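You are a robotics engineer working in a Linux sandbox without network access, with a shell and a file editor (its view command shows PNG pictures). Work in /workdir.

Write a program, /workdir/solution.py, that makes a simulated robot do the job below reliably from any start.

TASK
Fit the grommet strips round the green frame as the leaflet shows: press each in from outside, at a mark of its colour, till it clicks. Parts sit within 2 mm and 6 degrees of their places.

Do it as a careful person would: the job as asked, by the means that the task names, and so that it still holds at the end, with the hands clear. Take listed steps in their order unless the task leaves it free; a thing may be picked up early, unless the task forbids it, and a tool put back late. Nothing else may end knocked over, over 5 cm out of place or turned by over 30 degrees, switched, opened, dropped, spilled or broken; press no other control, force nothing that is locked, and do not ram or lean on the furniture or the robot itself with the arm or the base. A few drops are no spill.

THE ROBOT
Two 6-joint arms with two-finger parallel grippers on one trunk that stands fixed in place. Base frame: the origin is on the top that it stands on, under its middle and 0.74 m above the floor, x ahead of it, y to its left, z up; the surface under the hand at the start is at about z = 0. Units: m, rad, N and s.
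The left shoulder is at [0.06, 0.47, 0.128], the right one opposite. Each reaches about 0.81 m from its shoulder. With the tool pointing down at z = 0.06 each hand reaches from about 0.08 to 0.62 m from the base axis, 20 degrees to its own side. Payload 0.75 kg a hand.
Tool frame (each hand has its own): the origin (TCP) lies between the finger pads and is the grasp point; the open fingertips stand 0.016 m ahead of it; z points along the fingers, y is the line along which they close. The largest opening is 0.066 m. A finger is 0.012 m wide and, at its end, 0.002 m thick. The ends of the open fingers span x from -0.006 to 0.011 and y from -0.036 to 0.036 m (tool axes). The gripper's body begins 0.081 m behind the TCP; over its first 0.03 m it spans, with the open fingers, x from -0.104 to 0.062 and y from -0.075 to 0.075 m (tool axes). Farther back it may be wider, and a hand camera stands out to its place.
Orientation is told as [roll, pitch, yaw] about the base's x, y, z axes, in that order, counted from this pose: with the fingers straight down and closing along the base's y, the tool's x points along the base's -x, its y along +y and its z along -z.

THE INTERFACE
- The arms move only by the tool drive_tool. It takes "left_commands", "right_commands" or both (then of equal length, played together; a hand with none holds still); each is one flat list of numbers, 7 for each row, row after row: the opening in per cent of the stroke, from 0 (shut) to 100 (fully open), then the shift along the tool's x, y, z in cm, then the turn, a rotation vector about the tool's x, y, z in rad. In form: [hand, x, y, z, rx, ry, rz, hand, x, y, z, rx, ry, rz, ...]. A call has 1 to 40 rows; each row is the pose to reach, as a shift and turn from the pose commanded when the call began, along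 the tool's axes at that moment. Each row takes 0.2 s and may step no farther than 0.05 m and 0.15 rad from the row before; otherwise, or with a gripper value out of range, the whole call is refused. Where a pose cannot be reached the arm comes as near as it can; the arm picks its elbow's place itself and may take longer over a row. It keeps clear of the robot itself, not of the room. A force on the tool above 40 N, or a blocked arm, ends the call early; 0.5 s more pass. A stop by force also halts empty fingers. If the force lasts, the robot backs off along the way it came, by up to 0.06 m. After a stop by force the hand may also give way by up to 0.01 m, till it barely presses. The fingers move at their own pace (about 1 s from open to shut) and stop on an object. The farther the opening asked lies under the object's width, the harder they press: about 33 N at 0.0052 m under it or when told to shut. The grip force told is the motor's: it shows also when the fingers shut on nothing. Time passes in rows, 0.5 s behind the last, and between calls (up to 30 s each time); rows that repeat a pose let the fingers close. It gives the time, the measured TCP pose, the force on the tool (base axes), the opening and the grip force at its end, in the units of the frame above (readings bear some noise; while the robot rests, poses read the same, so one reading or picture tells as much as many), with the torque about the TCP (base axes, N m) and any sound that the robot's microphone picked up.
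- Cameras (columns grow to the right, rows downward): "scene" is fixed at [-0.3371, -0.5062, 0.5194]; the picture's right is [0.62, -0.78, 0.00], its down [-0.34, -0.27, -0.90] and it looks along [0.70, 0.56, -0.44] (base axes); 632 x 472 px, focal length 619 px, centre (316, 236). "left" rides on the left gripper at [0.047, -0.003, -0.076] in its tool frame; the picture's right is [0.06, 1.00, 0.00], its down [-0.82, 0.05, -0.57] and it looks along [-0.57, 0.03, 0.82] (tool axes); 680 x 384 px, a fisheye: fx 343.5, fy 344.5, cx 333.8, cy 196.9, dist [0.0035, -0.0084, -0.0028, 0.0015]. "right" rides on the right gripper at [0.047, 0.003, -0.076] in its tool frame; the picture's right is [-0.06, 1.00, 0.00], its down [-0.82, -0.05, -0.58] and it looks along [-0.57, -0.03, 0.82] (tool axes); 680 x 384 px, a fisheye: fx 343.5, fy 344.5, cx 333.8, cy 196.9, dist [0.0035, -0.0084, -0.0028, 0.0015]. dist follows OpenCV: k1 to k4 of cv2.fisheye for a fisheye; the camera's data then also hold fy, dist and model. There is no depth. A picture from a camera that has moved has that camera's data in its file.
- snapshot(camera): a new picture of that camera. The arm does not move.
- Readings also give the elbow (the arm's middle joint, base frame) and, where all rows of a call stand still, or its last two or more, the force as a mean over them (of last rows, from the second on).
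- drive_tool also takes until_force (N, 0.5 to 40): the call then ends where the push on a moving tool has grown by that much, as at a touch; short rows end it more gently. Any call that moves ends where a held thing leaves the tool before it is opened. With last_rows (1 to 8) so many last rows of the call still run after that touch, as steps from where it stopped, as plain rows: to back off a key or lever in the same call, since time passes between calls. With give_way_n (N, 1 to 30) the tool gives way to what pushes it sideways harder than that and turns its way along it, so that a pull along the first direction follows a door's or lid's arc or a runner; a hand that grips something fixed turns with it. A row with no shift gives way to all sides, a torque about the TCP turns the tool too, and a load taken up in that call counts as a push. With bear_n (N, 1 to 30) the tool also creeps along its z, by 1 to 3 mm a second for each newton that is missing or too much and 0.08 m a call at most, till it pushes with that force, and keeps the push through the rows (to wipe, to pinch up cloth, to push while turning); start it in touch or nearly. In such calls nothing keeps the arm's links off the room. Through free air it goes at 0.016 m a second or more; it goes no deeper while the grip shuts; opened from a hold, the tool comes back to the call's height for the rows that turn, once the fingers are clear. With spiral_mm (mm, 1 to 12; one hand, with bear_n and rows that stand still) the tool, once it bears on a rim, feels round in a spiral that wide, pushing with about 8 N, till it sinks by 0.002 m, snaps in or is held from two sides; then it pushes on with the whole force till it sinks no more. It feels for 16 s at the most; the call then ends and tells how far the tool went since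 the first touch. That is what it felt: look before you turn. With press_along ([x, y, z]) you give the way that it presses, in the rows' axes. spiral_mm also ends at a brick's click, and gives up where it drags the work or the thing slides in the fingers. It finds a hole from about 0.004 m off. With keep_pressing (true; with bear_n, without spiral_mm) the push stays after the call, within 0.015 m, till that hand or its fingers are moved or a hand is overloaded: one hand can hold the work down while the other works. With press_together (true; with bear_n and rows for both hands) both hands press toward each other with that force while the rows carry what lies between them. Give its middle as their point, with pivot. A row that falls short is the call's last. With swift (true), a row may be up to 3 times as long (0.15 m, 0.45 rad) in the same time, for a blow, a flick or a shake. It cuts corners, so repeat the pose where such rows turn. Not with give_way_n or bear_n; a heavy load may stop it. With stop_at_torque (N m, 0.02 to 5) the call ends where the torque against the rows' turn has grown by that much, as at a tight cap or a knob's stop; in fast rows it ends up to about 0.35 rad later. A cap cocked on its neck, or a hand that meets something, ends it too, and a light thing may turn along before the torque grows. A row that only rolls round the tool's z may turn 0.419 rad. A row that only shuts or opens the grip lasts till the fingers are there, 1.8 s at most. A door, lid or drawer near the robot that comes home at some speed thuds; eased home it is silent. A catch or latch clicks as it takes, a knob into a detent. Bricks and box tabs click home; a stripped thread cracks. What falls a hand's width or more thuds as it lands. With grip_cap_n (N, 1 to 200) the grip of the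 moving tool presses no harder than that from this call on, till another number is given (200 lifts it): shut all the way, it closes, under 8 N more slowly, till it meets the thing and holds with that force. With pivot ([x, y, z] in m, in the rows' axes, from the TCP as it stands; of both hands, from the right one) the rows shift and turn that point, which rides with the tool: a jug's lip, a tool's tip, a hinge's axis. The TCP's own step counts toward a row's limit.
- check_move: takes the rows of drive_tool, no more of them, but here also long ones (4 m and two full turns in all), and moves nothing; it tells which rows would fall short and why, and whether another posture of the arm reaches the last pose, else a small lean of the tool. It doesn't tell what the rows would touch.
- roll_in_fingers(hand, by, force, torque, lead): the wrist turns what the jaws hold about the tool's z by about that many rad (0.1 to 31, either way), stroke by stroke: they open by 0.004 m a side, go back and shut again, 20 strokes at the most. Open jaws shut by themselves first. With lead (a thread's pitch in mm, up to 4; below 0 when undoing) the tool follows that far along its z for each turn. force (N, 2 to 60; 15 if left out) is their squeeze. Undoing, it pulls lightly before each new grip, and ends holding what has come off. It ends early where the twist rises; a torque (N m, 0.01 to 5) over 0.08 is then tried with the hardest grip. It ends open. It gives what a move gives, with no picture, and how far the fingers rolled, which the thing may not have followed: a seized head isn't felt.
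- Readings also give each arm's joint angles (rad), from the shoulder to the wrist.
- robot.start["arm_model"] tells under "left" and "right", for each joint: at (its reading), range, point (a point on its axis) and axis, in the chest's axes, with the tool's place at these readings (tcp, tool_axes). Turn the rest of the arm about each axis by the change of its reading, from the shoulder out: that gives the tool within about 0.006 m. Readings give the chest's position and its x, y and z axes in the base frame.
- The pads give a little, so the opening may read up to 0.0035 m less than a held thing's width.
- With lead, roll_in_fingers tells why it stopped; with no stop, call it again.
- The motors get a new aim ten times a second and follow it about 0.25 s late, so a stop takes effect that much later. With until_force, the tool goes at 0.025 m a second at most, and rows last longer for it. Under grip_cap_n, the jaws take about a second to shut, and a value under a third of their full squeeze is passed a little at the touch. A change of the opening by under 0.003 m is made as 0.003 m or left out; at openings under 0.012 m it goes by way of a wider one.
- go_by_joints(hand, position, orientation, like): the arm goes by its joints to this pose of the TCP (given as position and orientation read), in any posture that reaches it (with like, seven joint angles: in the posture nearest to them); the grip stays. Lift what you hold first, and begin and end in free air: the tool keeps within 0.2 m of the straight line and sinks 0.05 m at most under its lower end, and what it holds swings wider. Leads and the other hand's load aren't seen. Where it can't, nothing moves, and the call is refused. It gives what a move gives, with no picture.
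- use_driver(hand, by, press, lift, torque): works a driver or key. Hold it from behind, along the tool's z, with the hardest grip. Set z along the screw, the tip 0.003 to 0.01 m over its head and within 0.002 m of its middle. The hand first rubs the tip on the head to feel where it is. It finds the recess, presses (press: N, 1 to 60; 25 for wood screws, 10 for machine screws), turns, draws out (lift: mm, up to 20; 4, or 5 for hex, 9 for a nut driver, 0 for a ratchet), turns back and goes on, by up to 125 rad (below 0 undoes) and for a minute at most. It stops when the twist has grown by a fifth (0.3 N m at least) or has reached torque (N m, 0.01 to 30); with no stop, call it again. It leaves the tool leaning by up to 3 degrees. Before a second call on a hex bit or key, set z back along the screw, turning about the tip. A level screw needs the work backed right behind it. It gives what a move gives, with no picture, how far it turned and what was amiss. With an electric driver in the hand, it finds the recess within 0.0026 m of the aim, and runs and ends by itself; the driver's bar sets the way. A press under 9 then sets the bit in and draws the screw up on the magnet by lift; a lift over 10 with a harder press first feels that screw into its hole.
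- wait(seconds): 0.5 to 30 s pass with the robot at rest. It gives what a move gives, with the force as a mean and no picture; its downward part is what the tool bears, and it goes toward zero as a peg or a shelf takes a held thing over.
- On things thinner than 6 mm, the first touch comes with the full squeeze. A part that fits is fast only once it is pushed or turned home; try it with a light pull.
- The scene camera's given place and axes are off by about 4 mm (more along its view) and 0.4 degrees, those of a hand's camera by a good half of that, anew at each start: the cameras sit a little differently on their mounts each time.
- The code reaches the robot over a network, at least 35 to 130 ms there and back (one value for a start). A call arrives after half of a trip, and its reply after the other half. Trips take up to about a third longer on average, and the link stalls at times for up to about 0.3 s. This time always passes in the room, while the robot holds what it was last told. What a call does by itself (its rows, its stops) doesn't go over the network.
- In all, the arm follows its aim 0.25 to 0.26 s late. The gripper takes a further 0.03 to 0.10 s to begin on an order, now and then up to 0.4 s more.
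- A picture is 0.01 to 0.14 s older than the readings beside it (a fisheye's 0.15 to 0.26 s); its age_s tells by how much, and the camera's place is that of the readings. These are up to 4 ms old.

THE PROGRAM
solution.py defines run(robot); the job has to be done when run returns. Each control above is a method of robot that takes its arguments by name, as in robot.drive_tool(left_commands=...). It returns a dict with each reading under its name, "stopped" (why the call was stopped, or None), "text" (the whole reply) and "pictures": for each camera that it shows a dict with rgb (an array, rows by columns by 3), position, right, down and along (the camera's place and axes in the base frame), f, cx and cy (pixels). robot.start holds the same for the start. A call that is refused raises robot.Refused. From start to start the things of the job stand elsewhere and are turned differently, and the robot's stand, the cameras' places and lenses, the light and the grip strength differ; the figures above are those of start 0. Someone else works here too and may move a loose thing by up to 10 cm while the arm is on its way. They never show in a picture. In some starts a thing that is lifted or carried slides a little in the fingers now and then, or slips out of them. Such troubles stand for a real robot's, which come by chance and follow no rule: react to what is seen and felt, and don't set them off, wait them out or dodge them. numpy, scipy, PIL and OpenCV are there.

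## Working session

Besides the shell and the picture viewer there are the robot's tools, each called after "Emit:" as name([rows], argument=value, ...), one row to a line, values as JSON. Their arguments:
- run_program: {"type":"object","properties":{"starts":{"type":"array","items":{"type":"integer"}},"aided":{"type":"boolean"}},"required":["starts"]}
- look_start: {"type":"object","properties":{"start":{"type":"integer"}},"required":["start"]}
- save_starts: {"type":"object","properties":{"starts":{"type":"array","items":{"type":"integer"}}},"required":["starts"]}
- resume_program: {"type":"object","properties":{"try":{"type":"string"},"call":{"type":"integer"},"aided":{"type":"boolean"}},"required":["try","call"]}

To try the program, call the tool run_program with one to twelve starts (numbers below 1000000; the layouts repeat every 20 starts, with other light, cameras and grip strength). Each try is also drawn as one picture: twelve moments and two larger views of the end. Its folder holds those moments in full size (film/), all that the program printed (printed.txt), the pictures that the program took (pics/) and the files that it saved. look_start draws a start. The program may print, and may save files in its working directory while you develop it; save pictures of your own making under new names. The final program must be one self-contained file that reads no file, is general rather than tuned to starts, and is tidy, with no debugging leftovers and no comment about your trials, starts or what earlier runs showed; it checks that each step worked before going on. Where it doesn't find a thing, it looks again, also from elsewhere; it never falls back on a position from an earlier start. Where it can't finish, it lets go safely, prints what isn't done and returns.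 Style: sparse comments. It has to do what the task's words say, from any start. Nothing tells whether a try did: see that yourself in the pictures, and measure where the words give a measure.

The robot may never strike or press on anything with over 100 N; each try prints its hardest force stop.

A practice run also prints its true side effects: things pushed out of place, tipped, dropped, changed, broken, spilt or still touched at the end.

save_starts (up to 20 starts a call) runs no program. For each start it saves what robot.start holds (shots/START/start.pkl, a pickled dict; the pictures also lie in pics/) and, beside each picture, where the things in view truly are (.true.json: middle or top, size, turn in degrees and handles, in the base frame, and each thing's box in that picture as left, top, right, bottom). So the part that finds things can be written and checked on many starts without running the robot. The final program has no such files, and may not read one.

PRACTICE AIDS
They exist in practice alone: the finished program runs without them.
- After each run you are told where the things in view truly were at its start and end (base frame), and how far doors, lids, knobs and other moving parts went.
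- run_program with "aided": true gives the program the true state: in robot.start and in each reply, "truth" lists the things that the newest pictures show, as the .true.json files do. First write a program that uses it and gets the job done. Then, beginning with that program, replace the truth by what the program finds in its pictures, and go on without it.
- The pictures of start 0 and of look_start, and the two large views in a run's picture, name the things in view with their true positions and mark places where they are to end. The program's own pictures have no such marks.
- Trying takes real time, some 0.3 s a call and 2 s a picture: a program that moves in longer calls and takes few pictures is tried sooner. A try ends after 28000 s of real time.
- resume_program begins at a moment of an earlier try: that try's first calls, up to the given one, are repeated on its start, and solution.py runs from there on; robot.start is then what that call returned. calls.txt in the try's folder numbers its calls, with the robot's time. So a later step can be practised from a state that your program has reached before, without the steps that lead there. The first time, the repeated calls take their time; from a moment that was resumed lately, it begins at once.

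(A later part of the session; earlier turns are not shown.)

```bash
cd /workdir; wc -l src/*.py; cat dev/mk.sh; cat src/a_geometry.py
```

```text
  198 src/a_geometry.py
  314 src/b_vision.py
   62 src/c_chain.py
  239 src/d_arm.py
  499 src/e_job.py
   92 src/z_debug.py
 1404 total
#!/bin/bash
# mk.sh [extra python]  -> dev build;  mk.sh final -> clean build
cd /workdir/src
if [ "$1" = final ]; then cat [a-y]_*.py > ../solution.py; else ( cat [a-z]_*.py; echo "$1" ) > ../solution.py; fi
python3 -m py_compile ../solution.py; rm -rf ../__pycache__
"""Fits the grommet strips round the racket frame. Lengths are in mm, angles in rad."""

import cv2
import numpy as np
from scipy import ndimage

RED, YELLOW, BLACK = 2, 3, 4  # a kind of strip goes by its number of pegs
COLOUR = {RED: "red", YELLOW: "yellow", BLACK: "black"}
# The leaflet's order. A place is counted in holes from the throat, plus on the far side.
PLACES = ([(BLACK, k) for k in (23, 29, 35, -35, -29, -23)]
          + [(YELLOW, k) for k in (17.5, 12.5, -17.5, -12.5)]
          + [(RED, k) for k in (8, 4, -8, -4)])

PITCH = 9.416
FRAME_HEIGHT = 85.0
HALF_LENGTH = {RED: 8.51, YELLOW: 13.33, BLACK: 17.92}
HALF_HEIGHT, THICKNESS, BEND = 5.0, 4.0, 0.0087
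PEG_LENGTH, PEG_RADIUS = 9.6, 1.58

STROKE = 66.0
TIP_HALF_WIDTH, FRONT_SLOPE = 4.9, 0.349
X, Y, Z = np.eye(3)


class Trouble(Exception):
    """A step did not work."""


# ---------------------------------------------------------------- geometry

def rotation(vector):
    return cv2.Rodrigues(np.asarray(vector, float))[0]


def rotation_vector(R):
    w = np.array([R[2, 1] - R[1, 2], R[0, 2] - R[2, 0], R[1, 0] - R[0, 1]]) / 2
    size = np.linalg.norm(w) + 1e-15
    return w / size * np.arctan2(size, (np.trace(R) - 1) / 2)


def pose(position=(0, 0, 0), R=np.eye(3)):
    T = np.eye(4)
    T[:3, :3], T[:3, 3] = R, position
    return T


def from_vector(v):
    return pose(v[:3], rotation(v[3:]))


def to_vector(T):
    return np.r_[T[:3, 3], rotation_vector(T[:3, :3])]


def inverse(T):
    return pose(-T[:3, :3].T @ T[:3, 3], T[:3, :3].T)


def apply(T, points):
    return points @ T[:3, :3].T + T[:3, 3]


def shifted(T, by):
    return pose(T[:3, 3] + by, T[:3, :3])


def unit(v):
    return v / (np.linalg.norm(v, axis=-1, keepdims=True) + 1e-12)


def orthonormal(columns):
    u, _, v = np.linalg.svd(np.array(columns, float).T)
    return u @ v


def turned(yaw, pitch=0.0, roll=0.0):
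    return rotation(Z * yaw) @ rotation(Y * pitch) @ rotation(X * roll)


def downward(yaw, lean=0.0, roll=0.0):
    """Axes of a hand that points down; a lean below zero tips it to its camera's side."""
    return turned(yaw, lean, roll) @ np.diag([-1.0, 1.0, -1.0])


def angle_about(axis, a, b):
    a, b = a - axis * (a @ axis), b - axis * (b @ axis)
    return np.arctan2(axis @ np.cross(a, b), a @ b)


def wrap(angle):
    return (angle + np.pi) % (2 * np.pi) - np.pi


# ---------------------------------------------------------------- the parts

class Ring:
    """The frame's head, about its middle, y toward the throat; `arc` runs from the throat."""

    half_width, half_height, roundness = 3.295, 4.818, 2.72
    mark_height, mark_half_width = 5.53, 1.77
    mark_arcs = np.array([k * PITCH for _, k in PLACES])
    mark_halves = np.array([{RED: 6.43, YELLOW: 11.22, BLACK: 15.93}[n] for n, _ in PLACES])

    def __init__(self):
        bearing = np.linspace(-np.pi, np.pi, 2001)
        r = self.radius(bearing)
        self.line = np.c_[r * np.sin(bearing), r * np.cos(bearing), 0 * r]
        length = np.r_[0, np.cumsum(np.linalg.norm(np.diff(self.line, axis=0), axis=1))]
        self.arcs = length - length[1000]
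        self.tangents = unit(np.gradient(self.line, axis=0))
        self.half_round = self.arcs[-1]

    @staticmethod
    def radius(bearing):
        terms = (113.351, 7.462, -0.719, -0.127, -0.093)
        return sum(c * np.cos(2 * i * bearing) for i, c in enumerate(terms))

    def at(self, arc):
        """Centre line, tangent and outward normal."""
        centre, tangent = (np.stack([np.interp(arc, self.arcs, c) for c in table.T], -1)
                           for table in (self.line, self.tangents))
        return centre, tangent, np.cross(Z, tangent)

    def outline(self, arc, side, eye):
        centre, _, out = self.at(arc)
        view = centre - eye
        a = -view[:, 2] * side * self.half_width
        b = (view * out).sum(1) * side * self.half_height
        power = self.roundness / (self.roundness - 1)
        norm = (np.abs(a) ** power + np.abs(b) ** power) ** (1 / power)
        a, b = (np.sign(v) * np.abs(v / norm)[:, None].ravel() ** (power - 1) for v in (a, b))
        return centre + np.outer(a, np.ones(3)) * out * self.half_width + np.outer(b, Z) * self.half_height

    def seat(self, k):
        """Pose of a strip that is home at place k."""
        centre, _, out = self.at(k * PITCH)
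        out = unit(out)
        return pose(centre + 3.5 * out, np.c_[-out, np.cross(Z, -out), Z])

    def distance(self, points):
        """From the centre line."""
        x, y, z = points.T
        return np.hypot(np.hypot(x, y) - self.radius(np.arctan2(x, y)), z)


class StripShape:
    """A strip about the middle of its inner face, x along the pegs and y along its length."""

    def __init__(self, kind):
        self.half = HALF_LENGTH[kind]
        self.sag = BEND * self.half ** 2 / 2
        y = (np.arange(kind) - (kind - 1) / 2) * PITCH
        self.roots = np.c_[BEND * y * y / 2, y, 0 * y]
        self.tips = self.roots + X * PEG_LENGTH
        self.sections = np.array([[self.plate(u, v, w) for v in (0, 1) for w in (-1, 1)]
                                  for u in np.linspace(-1, 1, 5)])
        self.corners = np.vstack([self.sections.reshape(-1, 3), self.tips - Z * PEG_RADIUS])
        self.sides = np.array([(self.plate(u, v, w), unit(Y + X * BEND * u * self.half))
                               for u in np.linspace(-0.86, 0.86, 5 * kind)
                               for v in (0, 1) for w in (-1, 1)])
        self.ends = np.array([(self.plate(u, v, w), X) for u in (-1, 1)
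                              for v in (0.35, 0.65) for w in (-1, 1)]
                             + [(self.plate(u, v, w), Z) for u in (-1, 1)
                                for v in (0, 1) for w in (-0.6, -0.2, 0.2, 0.6)])

    def plate(self, along, back, up):
        y = along * self.half
        return np.array([BEND * y * y / 2 - back * THICKNESS, y, up * HALF_HEIGHT])

    def peg_rims(self, eye, angles):
        """Points and tangents on the outline of the pegs' round ends."""
        centre = self.tips - X * PEG_RADIUS
        view = unit(centre - eye)
        across = unit(np.cross(view, X))[:, None]
        ahead = np.cross(across, view[:, None])
        sin, cos = np.sin(angles)[None, :, None], np.cos(angles)[None, :, None]
        return centre[:, None] + PEG_RADIUS * (across * sin + ahead * cos), across * cos - ahead * sin

    def pieces(self, eye):
        """Point sets whose convex hulls make up the strip as seen from the eye."""
        rims = self.peg_rims(eye, np.linspace(-np.pi, np.pi, 12, endpoint=False))[0]
        shanks = rims[:, [3, 9]] - X * (PEG_LENGTH - PEG_RADIUS)
        return (np.concatenate([self.sections[:-1], self.sections[1:]], 1),
                np.concatenate([rims, shanks], 1))

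    def edges(self, eye, with_ends):
        """Points and tangents of all edges that may lie on the outline."""
        rims, tangents = self.peg_rims(eye, np.array([-np.pi / 2, np.pi / 2, -0.8, -0.3, 0.3, 0.8]))
        shanks = (rims[:, :2, None] - np.outer(np.linspace(0.4, 7.2, 7), X)).reshape(-1, 3)
        plate = np.vstack([self.sides, self.ends]) if with_ends else self.sides
        return (np.vstack([plate[:, 0], rims[:, 2:].reshape(-1, 3), shanks]),
                np.vstack([plate[:, 1], tangents[:, 2:].reshape(-1, 3), np.tile(X, (len(shanks), 1))]))


RING = Ring()
SHAPE = {kind: StripShape(kind) for kind in COLOUR}
```

```bash
cd /workdir; cat src/b_vision.py
```

```text
# ---------------------------------------------------------------- pictures

def greenness(rgb):
    return (rgb[..., 1] - np.maximum(rgb[..., 0], rgb[..., 2])) / (rgb.mean(-1) + 20)


def redness(rgb):
    return (rgb[..., 0] - 1.25 * rgb[..., 1]) / (rgb.mean(-1) + 15)


def yellowness(rgb):
    return 1.6 * (0.62 * np.minimum(rgb[..., 0], rgb[..., 1]) - rgb[..., 2]) / (rgb.mean(-1) + 15)


def darkness(rgb):
    return -0.8 * np.log(np.maximum(rgb[..., :2].max(-1), 0) + 15)


TINT = {RED: redness, YELLOW: yellowness, BLACK: darkness}


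class Picture:
    def __init__(self, data):
        self.rgb = np.asarray(data["rgb"], np.float32)
        self.size = np.array(self.rgb.shape[1::-1])
        self.focal = np.array([data["f"], data["fy"]])
        self.centre = np.array([data["cx"], data["cy"]])
        self.lens = np.r_[np.asarray(data["dist"])[::-1], 1.0]
        self.read_pose = pose(np.asarray(data["position"]) * 1000,
                              orthonormal([data["right"], data["down"], data["along"]]))
        light = cv2.GaussianBlur(self.rgb, (0, 0), 1.2).max(-1)
        dark = light < 0.5 * np.percentile(light[:self.size[1] // 3], 60)
        dark = cv2.morphologyEx(dark.astype(np.uint8), cv2.MORPH_OPEN, np.ones((7, 7)))
        labels = cv2.connectedComponents(dark)[1]
        fingers = np.isin(labels, labels[-40:][dark[-40:] > 0])
        self.fingers = cv2.dilate(fingers.astype(np.uint8), np.ones((5, 5)))

    def project(self, T, points):
        P = apply(T, points)
        radius = np.hypot(P[..., 0], P[..., 1]) + 1e-9
        angle = np.minimum(np.arctan2(radius, P[..., 2]), 1.4)
        scale = angle * np.polyval(self.lens, angle ** 2) / radius
        return P[..., :2] * scale[..., None] * self.focal + self.centre

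    def ray(self, uv):
        flat = (uv - self.centre) / self.focal
        angle = seen = np.linalg.norm(flat, axis=-1, keepdims=True) + 1e-9
        for _ in range(5):
            angle = seen / np.polyval(self.lens, angle ** 2)
        return np.concatenate([flat * np.sin(angle) / seen, np.cos(angle)], -1)

    def shows(self, uv, margin=6):
        return ((uv > margin) & (uv < self.size - 1 - margin)).all(-1)

    def lookup(self, image, uv):
        u, v = np.moveaxis(np.clip(np.round(uv), 0, self.size - 1).astype(int), -1, 0)
        return image[v, u]

    def normals(self, T, points, tangents):
        uv = self.project(T, points)
        along = unit(self.project(T, points + 0.1 * tangents) - uv)
        return uv, np.c_[-along[:, 1], along[:, 0]]

    def edges(self, uv, normal, reach, tint, step):
        """Where the tint falls off along each normal, to a fraction of a pixel (nan: nowhere)."""
        if not len(uv):
            return np.zeros(0)
        offsets = np.arange(-reach - 3, reach + 3.01, 0.5)
        line = uv[:, None] + offsets[:, None] * normal[:, None]
        aside = 0.6 * normal[:, None, ::-1] * [-1, 1]
        profile = sum(cv2.remap(self.rgb, (line + k * aside).astype(np.float32), None, cv2.INTER_CUBIC,
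                                borderMode=cv2.BORDER_REPLICATE) for k in (-1, 0, 1)) / 3
        level = tint(profile)
        fall = (level[:, :-6] - level[:, 6:])[:, 3:-3]
        at = fall.argmax(1) + 6
        window = profile[np.arange(len(uv))[:, None], at[:, None] + np.arange(-5, 6)]
        inner, outer = window[:, :2].mean(1), window[:, -2:].mean(1)
        # Only the part of the change that shading cannot make counts, unless one side is black.
        axis = outer - inner * ((outer * inner).sum(1) / ((inner ** 2).sum(1) + 1))[:, None]
        black = (outer.max(1) < 0.45 * inner.max(1)) | (tint is darkness)
        axis[black] = (outer - inner)[black]
        mix = ((window - inner[:, None]) * axis[:, None]).sum(-1)
        mix = np.clip(mix / (((outer - inner) * axis).sum(1)[:, None] + 1e-6), -0.2, 1.2)
        found = offsets[at] + 2 - (mix[:, 1:-2] + mix[:, 2:-1]).sum(1) / 4
        return np.where((fall.max(1) > step) & (np.linalg.norm(axis, axis=1) > 10), found, np.nan)

    def draw_strip(self, canvas, T, kind, corner=0, zoom=1):
        for group in SHAPE[kind].pieces(inverse(T)[:3, 3]):
            for piece in (self.project(T, group) - corner + 0.5) * zoom - 0.5:
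                cv2.fillConvexPoly(canvas, cv2.convexHull((piece * 16).astype(np.int32)), 1, 8, 4)
        return canvas

    def strip_mask(self, T, kind, margin, zoom):
        uv = self.project(T, SHAPE[kind].corners)
        corner = np.floor(uv.min(0)) - margin
        size = (uv.max(0) + margin - corner).astype(int) * zoom
        return self.draw_strip(np.zeros(size[::-1], np.uint8), T, kind, corner, zoom), corner


class Fit:
    """A model's pose in a picture, drawn to the edges found and held by a prior covariance.

    `measure(T, reach)` gives model points, their pixels, normals, edge offsets and weights.
    """

    def __init__(self, picture, guess, prior, measure, reaches, start=np.zeros(6)):
        self.change, stiffness = start.copy(), np.linalg.inv(prior)
        for reach in reaches:
            points, uv, normal, offset, weight = measure(guess @ from_vector(self.change), reach)
            expected, seen = len(points), np.isfinite(offset)
            points, normal, weight = points[seen], normal[seen], weight[seen]
            target = (uv[seen] * normal).sum(1) + offset[seen]

            def miss(change):
                return (picture.project(guess @ from_vector(change), points) * normal).sum(1) - target

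            error = miss(self.change)
            slope = np.array([(miss(self.change + d) - error) / d.sum()
                              for d in np.diag([0.02] * 3 + [2e-4] * 3)]).T
            step = np.zeros(6)
            for scale in np.geomspace(reach, reach / 5, 8):
                trust = weight / (1 + ((error + slope @ step) / scale) ** 2)
                self.information = slope.T @ (slope * trust[:, None])
                step = -np.linalg.solve(self.information + stiffness,
                                        slope.T @ (trust * error) + stiffness @ self.change)
            self.change = self.change + step
        self.pose = guess @ from_vector(self.change)
        self.count = int((np.abs(error + slope @ step) < 0.9).sum())
        self.share = self.count / max(expected, 1)


def spread(*sigmas):
    return np.diag(np.square(sigmas))


def finger_edges(picture, T, reach):
    """Outline of the open fingers' ends, about the point midway between the fingertips."""
    height = np.linspace(2, 22, 12)
    width = np.linspace(-3.6, 3.6, 8)
    half, front = STROKE / 2, np.tan(FRONT_SLOPE)
    points = np.vstack([np.c_[width, half + 0 * width, 0 * width],
                        np.c_[-TIP_HALF_WIDTH - front * height, half + 0.1 * height, -height],
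                        np.c_[TIP_HALF_WIDTH + 0.21 * height, half + 2 + 0.4 * height, -height]])
    tangents = np.repeat([[-1, 0, 0], [-front, 0.1, -1], [-0.21, -0.4, 1]], [8, 12, 12], 0)
    points, tangents = np.vstack([points, points * [1, -1, 1]]), np.vstack([tangents, tangents * [-1, 1, -1]])
    uv, normal = picture.normals(T, points, tangents)
    return points, uv, normal, picture.edges(uv, normal, reach, darkness, 0.35), np.full(len(uv), 2.0)


# ---------------------------------------------------------------- seeing the frame

def search_frame(picture, camera):
    """The frame's rough pose from its outline in a view from above, or None."""
    cell = 3.0
    grid = np.mgrid[-40:720:cell, -420:620:cell].transpose(1, 2, 0)
    uv = picture.project(inverse(camera), np.dstack([grid, np.full(grid.shape[:2], FRAME_HEIGHT)]))
    green = (picture.lookup(greenness(picture.rgb), uv) > 0.11) & picture.shows(uv, 1)
    green = green.astype(np.float32)
    line = np.vstack([RING.line[::10], np.outer(np.arange(122, 210, 3.0), Y)])
    best = (0.0, None)
    for yaw in np.arange(-np.pi, np.pi, 0.087):
        template = np.zeros((151, 151), np.float32)
        template[tuple(np.round((line @ turned(yaw).T)[:, :2] / cell + 75).astype(int).T)] = 1
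        template = cv2.GaussianBlur(template, (0, 0), 1.8) - cv2.GaussianBlur(template, (0, 0), 6)
        _, score, _, (j, i) = cv2.minMaxLoc(cv2.filter2D(green, -1, template, borderType=cv2.BORDER_CONSTANT))
        best = max(best, (score, pose([*grid[i, j], FRAME_HEIGHT], turned(yaw))), key=lambda b: b[0])
    return best[1] if best[0] > 25 else None


def pull_to_green(picture, guess, prior):
    """A change of the frame's pose that lays its centre line on the green pixels."""
    green = ndimage.binary_closing(greenness(picture.rgb) > 0.11, iterations=2)
    gap = ndimage.distance_transform_edt(~green) - ndimage.distance_transform_edt(green)
    gap = cv2.GaussianBlur(gap.astype(np.float32), (0, 0), 1.5)
    line = np.vstack([RING.line[::8], np.outer(np.arange(130, 195, 3.0), Y)])
    change, stiffness = np.zeros(6), np.linalg.inv(prior)
    for scale in np.geomspace(20, 2, 18):
        T = guess @ from_vector(change)
        uv = picture.project(T, line)
        points = line[picture.shows(uv) & (picture.lookup(picture.fingers, uv) == 0)]
        depth = 2.5 * picture.focal[0] / np.linalg.norm(apply(T, points), axis=1)

        def miss(x):
            u, v = picture.project(guess @ from_vector(x), points).T
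            return np.maximum(ndimage.map_coordinates(gap, [v, u], order=1, mode="nearest") + depth, 0)

        error = miss(change)
        slope = np.array([(miss(change + d) - miss(change - d)) / (2 * d.sum())
                          for d in np.diag([0.2] * 3 + [0.002] * 3)]).T
        trust = 0.1 / (1 + (error / scale) ** 2)
        change = change - np.linalg.solve(slope.T @ (slope * trust[:, None]) + stiffness,
                                          slope.T @ (trust * error) + stiffness @ change)
    return change


def frame_edges(picture, hidden, T, reach):
    """The head's outline, clear of its marks and eyelets, and the ends of the marks."""
    eye = inverse(T)[:3, 3]
    arc = np.arange(-RING.half_round + 1, RING.half_round, 2.0)
    arc = arc[np.abs(arc) > 14]
    centre, tangent, out = RING.at(arc)
    marked = (np.abs(arc[:, None] - RING.mark_arcs) < RING.mark_halves + 2).any(1)
    holed = np.abs(np.abs(arc) % PITCH - PITCH / 2) < 3
    gap = 2.5 + 1.3 * picture.focal[0] / np.linalg.norm(centre - eye, axis=1)
    found = []
    for side in (1, -1):
        points = RING.outline(arc, side, eye)
        uv, normal = picture.normals(T, points, tangent)

        def beyond(others):
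            return ((uv - picture.project(T, others)) * normal).sum(1)

        normal *= np.sign(beyond(centre))[:, None]
        usable = ~(marked & (beyond(centre + Z * RING.mark_height) < gap + 0.5))
        usable &= ~(holed & (np.minimum(beyond(centre + 4 * out), beyond(centre - 5 * out)) < gap))
        usable &= picture.lookup(hidden, uv + 2 * normal) == 0
        found.append((points, uv, normal, usable, reach, 1.0))
    for end in (1, -1):
        centre, tangent, out = RING.at(RING.mark_arcs + end * RING.mark_halves)
        points = centre + Z * RING.mark_height
        uv = picture.project(T, points)
        normal = unit(picture.project(T, points - end * 0.3 * tangent) - uv)
        view = unit(eye - points)
        usable = (view[:, 2] > 0.45) & (np.linalg.norm(points - eye, axis=1) < 260)
        found.append((points, uv, normal, usable, 2 * reach, 5.0))
    parts = []
    for points, uv, normal, usable, span, weight in found:
        usable &= picture.shows(uv) & (picture.lookup(hidden, uv) == 0)
        points, uv, normal = points[usable], uv[usable], normal[usable]
        offset = picture.edges(uv, normal, span, greenness, 0.07)
        parts.append((points, uv, normal, offset, np.full(len(uv), weight)))
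    return [np.concatenate(column) for column in zip(*parts)]


# ---------------------------------------------------------------- seeing strips

def strip_edges(picture, kind, held, T, reach):
    points, tangents = SHAPE[kind].edges(inverse(T)[:3, 3], not held)
    uv, normal = picture.normals(T, points, tangents)
    mask, corner = picture.strip_mask(T, kind, 8, 4)

    def covered(pixels):
        u, v = np.clip((pixels - corner + 0.5) * 4, 0, np.array(mask.shape[::-1]) - 1).astype(int).T
        return mask[v, u] > 0

    normal[covered(uv + 0.8 * normal)] *= -1
    aside = normal[:, ::-1] * [-1, 1]
    usable = (picture.shows(uv) & covered(uv - 2.5 * normal) & ~covered(uv + 0.8 * normal)
              & ~covered(uv + 3 * normal + aside) & ~covered(uv + 3 * normal - aside))
    points, uv, normal = points[usable], uv[usable], normal[usable]
    return points, uv, normal, picture.edges(uv, normal, reach, TINT[kind], 0.16), np.full(len(uv), 3.0)


def match_strip(picture, level, kind, T, search, held=False):
    """Slides the strip's silhouette over the tint image; gives the likeness and the shifted pose."""
    mask, corner = picture.strip_mask(T, kind, 6, 3)
    template = cv2.resize(mask.astype(np.float32), None, fx=1 / 3, fy=1 / 3, interpolation=cv2.INTER_AREA)
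    if held:
        trim = 7 + int(0.08 * template.shape[1])
        template, corner = template[:, trim:-trim], corner + [trim, 0]
    size = np.array(template.shape[::-1]) + 2 * search
    region = cv2.getRectSubPix(level, tuple(map(int, size)), tuple(corner - search + (size - 1) / 2))
    _, score, _, at = cv2.minMaxLoc(cv2.matchTemplate(region, template, cv2.TM_CCOEFF_NORMED))
    uv = picture.project(T, np.zeros(3)) + at - search
    return score, pose(picture.ray(uv) * np.linalg.norm(T[:3, 3]), T[:3, :3])


def best_strip(picture, kind, seeds, search, prior, held=False):
    """Fits the most promising of the seed poses; gives the best likeness and its fit."""
    level = TINT[kind](picture.rgb)
    if kind == BLACK and not held:
        level = np.where(picture.fingers > 0, np.median(level[picture.fingers == 0]), level)
    matches = sorted((match_strip(picture, level, kind, T, search, held) for T in seeds), key=lambda m: -m[0])
    results = []
    for _, T in matches[:4]:
        fit = Fit(picture, T, prior, lambda T, reach: strip_edges(picture, kind, held, T, reach), (4, 3, 2, 2))
        results.append((match_strip(picture, level, kind, fit.pose, 1, held)[0], fit))
    return max(results, key=lambda result: result[0] + 0.2 * result[1].share)


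def strip_blobs(picture, camera, kind):
    """Places near the table where the picture shows a patch of this strip's colour and size."""
    level = cv2.GaussianBlur(TINT[kind](picture.rgb), (0, 0), 0.8)
    width = int(20 * picture.focal[0] / camera[2, 3]) | 1
    raised = cv2.morphologyEx(level, cv2.MORPH_TOPHAT, np.ones((width, width)))
    if kind == RED:
        mask = level > 0.42
    elif kind == YELLOW:
        mask = (raised > 0.24) & (level > 0.1) & (picture.fingers == 0)
    else:
        mask = (raised > 0.45) & (np.abs(redness(picture.rgb)) < 0.45) & (picture.fingers == 0)
    _, _, stats, centres = cv2.connectedComponentsWithStats(mask.astype(np.uint8))
    places = []
    for (_, _, w, h, area), uv in zip(stats[1:], centres[1:]):
        ray = camera[:3, :3] @ picture.ray(uv)
        if ray[2] > -0.45 or not picture.shows(uv, 10):
            continue
        distance = (10 - camera[2, 3]) / ray[2]
        pixel = distance / picture.focal[0]
        if 28 * kind < area * pixel ** 2 < 170 * kind and max(w, h) * pixel < 2 * HALF_LENGTH[kind] + 16:
            places.append(camera[:3, 3] + distance * ray)
    return places


def resting_strip(picture, camera, kind, place):
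    """Pose of a strip that lies at this place upright, on its pegs' ends or on its back, or None."""
    middle = np.array([0.5, 0, 0])
    seeds = [inverse(camera) @ pose(place, turned(yaw, pitch)) @ pose(-middle)
             for pitch, span in ((0.15, 2 * np.pi), (-np.pi / 2, np.pi)) for yaw in np.arange(0, span, np.pi / 12)]
    score, fit = best_strip(picture, kind, seeds, 5, spread(4, 4, 4, 0.05, 0.15, 0.1))
    strip = camera @ fit.pose
    return strip if score > 0.7 and fit.share > 0.45 and -8 < strip[2, 3] < 28 else None
```

```bash
cd /workdir; cat src/c_chain.py src/d_arm.py
```

```text
# ---------------------------------------------------------------- kinematics

class Chain:
    """Waist, shoulder, elbow and a wrist whose three axes meet."""

    joints = [0, 1, 3, 4, 5, 6]

    def __init__(self, start, side):
        model = start["arm_model"][side]
        chest = pose(np.array(start["chest position"]) * 1000, orthonormal(start["chest axes"]))
        self.home = np.array(model["at"])[self.joints]
        self.limits = np.array(model["range"])[self.joints]
        self.points = apply(chest, np.array(model["point"])[self.joints] * 1000)
        self.axes = unit(np.array(model["axis"])[self.joints]) @ chest[:3, :3].T
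        self.tool = chest @ pose(np.array(model["tcp"]) * 1000, orthonormal(model["tool_axes"]))
        self.shoulder, self.elbow, self.wrist = self.points[[1, 2, 4]]
        self.wrist_in_tool = apply(inverse(self.tool), self.wrist)
        self.straight = self.home[2] - angle_about(self.axes[2], self.elbow - self.shoulder, self.wrist - self.elbow)

    def links(self, q):
        T, links = np.eye(4), []
        for axis, point, angle in zip(self.axes, self.points, q - self.home):
            R = rotation(axis * angle)
            T = T @ pose(point - R @ point, R)
            links.append(T)
        return links

    def forward(self, q):
        return self.links(q)[-1] @ self.tool

    def inverse(self, T):
        return self.closed_form(T @ inverse(self.forward(self.closed_form(T))) @ T)

    def closed_form(self, T):
        a, change = self.axes, np.zeros(6)
        wrist = apply(T, self.wrist_in_tool) - self.shoulder
        upper, fore = self.elbow - self.shoulder, self.wrist - self.elbow
        change[0] = angle_about(a[0], upper + fore, wrist)
        bend = angle_about(a[2], upper, fore)
        cos = (wrist @ wrist - upper @ upper - fore @ fore) / (2 * np.linalg.norm(upper) * np.linalg.norm(fore))
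        change[2] = np.sign(bend) * np.arccos(np.clip(cos, -1, 1)) - bend
        waist, elbow = rotation(a[0] * change[0]), rotation(a[2] * change[2])
        change[1] = angle_about(a[1], upper + elbow @ fore, waist.T @ wrist)
        R = (waist @ rotation(a[1] * change[1]) @ elbow).T @ T[:3, :3] @ self.tool[:3, :3].T
        bend = angle_about(a[4], a[3], a[5])
        change[4] = np.sign(bend) * np.arccos(np.clip(a[3] @ R @ a[5], -1, 1)) - bend
        pitch = rotation(a[4] * change[4])
        change[3] = angle_about(a[3], pitch @ a[5], R @ a[5])
        change[5] = angle_about(a[5], a[4], (rotation(a[3] * change[3]) @ pitch).T @ R @ a[4])
        return wrap(self.home + change)

    def moments(self, q):
        """The weight's moment about shoulder and elbow, roughly, in N m."""
        links = self.links(q)
        centres = [apply(links[1], (self.shoulder + self.elbow) / 2), apply(links[2], (self.elbow + self.wrist) / 2),
                   apply(links[5] @ self.tool, -130 * Z)]
        out = np.cross(links[0][:3, :3] @ self.axes[1], Z)
        upper, fore, hand = np.array(centres) @ out
        shoulder, elbow = self.shoulder @ out, apply(links[1], self.elbow) @ out
        return 0.0098 * np.abs([0.8 * upper + 0.7 * fore + hand - 2.5 * shoulder, 0.7 * fore + hand - 1.7 * elbow])


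# ---------------------------------------------------------------- the arms

class Belief:
    """Kalman filter on where the frame is and on how each arm differs from its readings."""

    OFFSET, LOCAL, SAG, MOUNT = slice(0, 6), slice(6, 12), slice(12, 14), slice(14, 17)
    LOCAL_SIGMA = np.array([1.2, 1.5, 2.0, 4.0, 4.0, 4.0]) * 1e-3
    FRAME = slice(34, 37)

    def __init__(self):
        arm = np.r_[0.015, 0.02, 0.025, 0.045, 0.045, 0.045, self.LOCAL_SIGMA, 0.002, 0.002, 1.5, 1.5, 2.5]
        self.state = np.zeros(37)
        self.covariance = spread(*arm, *arm, 0, 0, 0)

    def frame(self, state=None):
        x, y, yaw = (self.state if state is None else state)[self.FRAME]
        return pose([x, y, FRAME_HEIGHT], turned(yaw))

    def place_frame(self, T):
        self.state[self.FRAME] = T[0, 3], T[1, 3], angle_about(Z, X, T[:3, 0])
        self.covariance[self.FRAME] = self.covariance[:, self.FRAME] = 0
        self.loosen_frame(30)

    def loosen_frame(self, mm):
        self.covariance[self.FRAME, self.FRAME] += spread(mm, mm, mm / 250)

    def forget_local(self, first, moved):
        """The part of an arm's error that the model leaves out fades as the arm moves on."""
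        keep = 0.97 * np.exp(-np.linalg.norm(moved * [4, 4, 3, 1, 1, 0.7]))
        rows = np.arange(first + self.LOCAL.start, first + self.LOCAL.stop)
        self.state[rows] *= keep
        self.covariance[rows] *= keep
        self.covariance[:, rows] *= keep
        self.covariance[rows, rows] += (1 - keep ** 2) * self.LOCAL_SIGMA ** 2

    def slope(self, view):
        back = inverse(view(self.state))
        return np.array([to_vector(back @ view(self.state + d)) / 1e-4 for d in np.eye(37) * 1e-4]).T

    def absorb(self, view, slope, fit):
        cross = self.covariance @ slope.T
        prior = slope @ cross
        for _ in range(3):
            self.state = self.state + cross @ np.linalg.solve(prior, to_vector(inverse(view(self.state)) @ fit.pose))
        self.covariance -= cross @ np.linalg.solve(np.eye(6) + fit.information @ prior, fit.information) @ cross.T
        self.covariance = (self.covariance + self.covariance.T) / 2


class Arm:
    """One arm. Goals are true poses of the point midway between the fingertips, in tool axes."""

    TRAVEL_HEIGHT = FRAME_HEIGHT + 45
    TIP = pose([3, 0, 16])

    def __init__(self, robot, side, belief):
        self.robot, self.side, self.belief = robot, side, belief
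        self.first = 0 if side == "left" else 17
        self.chain = Chain(robot.start, side)
        self.reply = robot.start
        self.aim = self.read_tool()
        self.opening = STROKE
        self.read_mount = inverse(self.aim) @ Picture(robot.start["pictures"][side]).read_pose
        self.tip_in_camera = inverse(self.read_mount) @ self.TIP
        self.last_looked = self.joints()
        self.load, self.held = None, None
        self.parked = False
        self.clicked = False

    def read_tool(self):
        roll, pitch, yaw = self.reply[self.side + "_orientation"]
        return pose(np.array(self.reply[self.side + "_position"]) * 1000, downward(yaw, pitch, roll))

    def joints(self):
        return self.chain.inverse(self.read_tool())

    def width(self):
        return self.reply[self.side + "_gripper_width"] * 1000

    def errors(self, moments, state=None):
        """What has to be added to the joints' readings, and the fingertips' pose on the tool."""
        own = (self.belief.state if state is None else state)[self.first:self.first + 17]
        change = own[Belief.OFFSET] + own[Belief.LOCAL]
        change[1:3] += own[Belief.SAG] * (moments - [7.0, 3.8])
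        return change, shifted(self.TIP, own[Belief.MOUNT])

    def tip(self, q=None, moments=None, state=None):
        q = self.joints() if q is None else q
        change, tip = self.errors(self.chain.moments(q) if moments is None else moments, state)
        return self.chain.forward(q + change) @ tip

    def solve(self, goal, bend=0.26):
        """Joint readings that put the fingertips at the goal, or None if it is out of reach."""
        true = self.chain.inverse(goal @ inverse(self.errors(np.zeros(2))[1]))
        q = true - self.errors(self.chain.moments(true))[0]
        q = wrap(true - self.errors(self.chain.moments(q))[0])
        free = (q > self.chain.limits[:, 0] + 0.04) & (q < self.chain.limits[:, 1] - 0.04)
        bent = min(q[2], true[2] + 0.08) > self.chain.straight + bend
        return q if free.all() and bent and abs(q[3]) < 1.5 and q[4] > 0.2 else None

    def reach(self, goal, leeway=0):
        """Like solve, but the goal may move toward the shoulder by up to the leeway."""
        inward = unit((self.chain.shoulder - goal[:3, 3]) * [1, 1, 0])
        for distance in np.arange(0, leeway + 1, 4):
            q = self.solve(shifted(goal, inward * distance))
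            if q is not None:
                return q
        raise Trouble(f"the {self.side} arm cannot reach its goal")

    def play(self, q):
        """How far each joint trails its command for friction."""
        return np.array([4.0, 1.7 * self.chain.moments(q)[0], 5.0, 2.0, 1.2, 4.0]) * 1e-3

    def drive(self, aims, step=30.0, hold=1):
        """Commands the joints through these aims, with at most `step` to a row."""
        q, poses = self.chain.inverse(self.aim), []
        for aim in aims:
            move = to_vector(inverse(self.chain.forward(q)) @ self.chain.forward(aim))
            rows = int(max(np.linalg.norm(move[:3]) / step, np.linalg.norm(move[3:]) / 0.125,
                           np.abs(aim - q).max() / 0.125)) + 1
            poses += [self.chain.forward(q + (aim - q) * (i + 1) / rows) for i in range(rows)]
            q = aim
        self.parked = False
        self.send(poses + poses[-1:] * hold)

    def send(self, poses):
        while poses:
            rows = []
            while poses and len(rows) < 7 * 40:
                move = to_vector(inverse(self.aim) @ poses[0])
                if np.linalg.norm(move[3:]) > 2.6:
                    break
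                rows += [self.opening / STROKE * 100, *move[:3] / 10, *move[3:]]
                last = poses.pop(0)
            self.reply = self.robot.drive_tool(**{self.side + "_commands": [float(v) for v in rows]})
            self.aim = last
            self.clicked |= any(word in str(self.reply.get("heard")) for word in ("snap", "click"))
            if self.reply["stopped"]:
                self.aim = self.read_tool()
                raise Trouble(self.reply["stopped"])

    def grip(self, opening):
        self.opening = opening
        self.send([self.aim] * 5)

    def follow(self, path, trim=0.0, step=30.0):
        """Moves the joints through the path, taking up their play at every turn."""
        q, sides, aims = self.joints(), np.zeros(6), []
        for goal in path:
            ahead = np.where(np.abs(goal - q) > 1e-3, np.sign(goal - q), sides)
            if (ahead != sides).any():
                aims.append(q + ahead * self.play(q) + trim)
            aims.append(goal + ahead * self.play(goal) + trim)
            q, sides = goal, ahead
        self.drive(aims, step)

    def vertical(self, T, heights):
        """Joint path over the pose; above the frame it may give way toward the shoulder."""
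        return [self.reach(shifted(T, Z * (z - T[2, 3])), 200 if z > FRAME_HEIGHT + 30 else 8) for z in heights]

    def lift(self, height):
        here = self.tip()
        if here[2, 3] < height - 3:
            self.follow(self.vertical(here, steps(here[2, 3], height)))

    def travel(self, goal, height=TRAVEL_HEIGHT):
        """Up, across and down."""
        here = self.tip()
        start, end = max(height, here[2, 3]), max(height, goal[2, 3])
        up = self.vertical(here, steps(here[2, 3], start))
        down = self.vertical(goal, np.r_[end, steps(end, goal[2, 3])])
        a, b = self.tip(up[-1])[:3, 3], self.tip(down[0])[:3, 3]
        across = []
        for part in steps(0, 1, 1 / (1 + max(np.linalg.norm(b - a) / 60, np.abs(down[0] - up[-1]).max() / 0.5)))[:-1]:
            q = up[-1] + (down[0] - up[-1]) * part
            straight = self.solve(pose(a + (b - a) * part, self.tip(q)[:3, :3]))
            across.append(straight if straight is not None and np.abs(straight - q).max() < 0.8 else q)
        self.follow(up + across + down)

    def park(self):
        if not self.parked:
            inward = -np.sign(self.chain.shoulder[1])
            self.travel(pose(self.chain.shoulder * [1, 1, 0] + [230, 150 * inward, 190], downward(0.3 * inward)))
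            self.parked = True

    def picture(self):
        """A new picture, and the camera's true pose as a function of the belief's state."""
        picture = Picture(self.robot.snapshot(camera=self.side)["pictures"][self.side])
        q = self.chain.inverse(picture.read_pose @ inverse(self.read_mount))
        self.belief.forget_local(self.first, q - self.last_looked)
        self.last_looked, moments = q, self.chain.moments(q)
        return picture, lambda state=None: self.tip(q, moments, state) @ inverse(self.tip_in_camera)

    def find_fingertips(self):
        picture, _ = self.picture()
        fit = Fit(picture, inverse(self.read_mount) @ self.TIP, spread(3, 3, 3, 0.005, 0.005, 0.005),
                  lambda T, reach: finger_edges(picture, T, reach), (22, 12, 6, 3, 2))
        if fit.share > 0.8:
            self.tip_in_camera = fit.pose
        return fit.share > 0.8


def steps(start, end, size=25.0):
    return np.linspace(start, end, int(abs(end - start) / size) + 2)[1:]


class Approach:
    """Comes to a goal again and again from the same side, and learns how far the joints fall short."""

    def __init__(self, arm, goal, way, distance):
        self.arm, self.way = arm, way
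        end = arm.reach(goal)
        run = end - arm.reach(shifted(goal, -way * distance), 8)
        self.sides = np.where(run < 0, -1.0, 1.0)
        self.run = self.sides * np.maximum(np.abs(run), arm.play(end) + 0.003)
        self.trim, self.shortfall, self.passes = np.zeros(6), np.zeros(6), 0

    def come(self, goal):
        self.trim = self.trim + self.shortfall * (1.0 if self.passes < 3 else 0.6)
        end = self.arm.reach(goal)
        self.arm.follow([end - self.run, end], self.trim, step=6.0)
        self.shortfall = np.clip(end - self.arm.joints(), -0.03, 0.03)
        self.passes += 1

    def miss(self, goal, points, tip=None):
        """How far these points of the hand are off the line of approach; along it counts a quarter."""
        off = apply(self.arm.tip() if tip is None else tip, points) - apply(goal, points)
        return np.linalg.norm(off - 0.75 * np.outer(off @ self.way, self.way), axis=1).max()

    def settle(self, goal, tolerance, points=np.zeros((1, 3)), passes=5):
        for _ in range(passes):
            if self.passes and self.miss(goal, points) < tolerance:
                break
            self.come(goal)

    def advance(self, goal):
        end = self.arm.reach(goal)
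        self.arm.drive([end + self.sides * self.arm.play(end) + self.trim], step=3.0)
```

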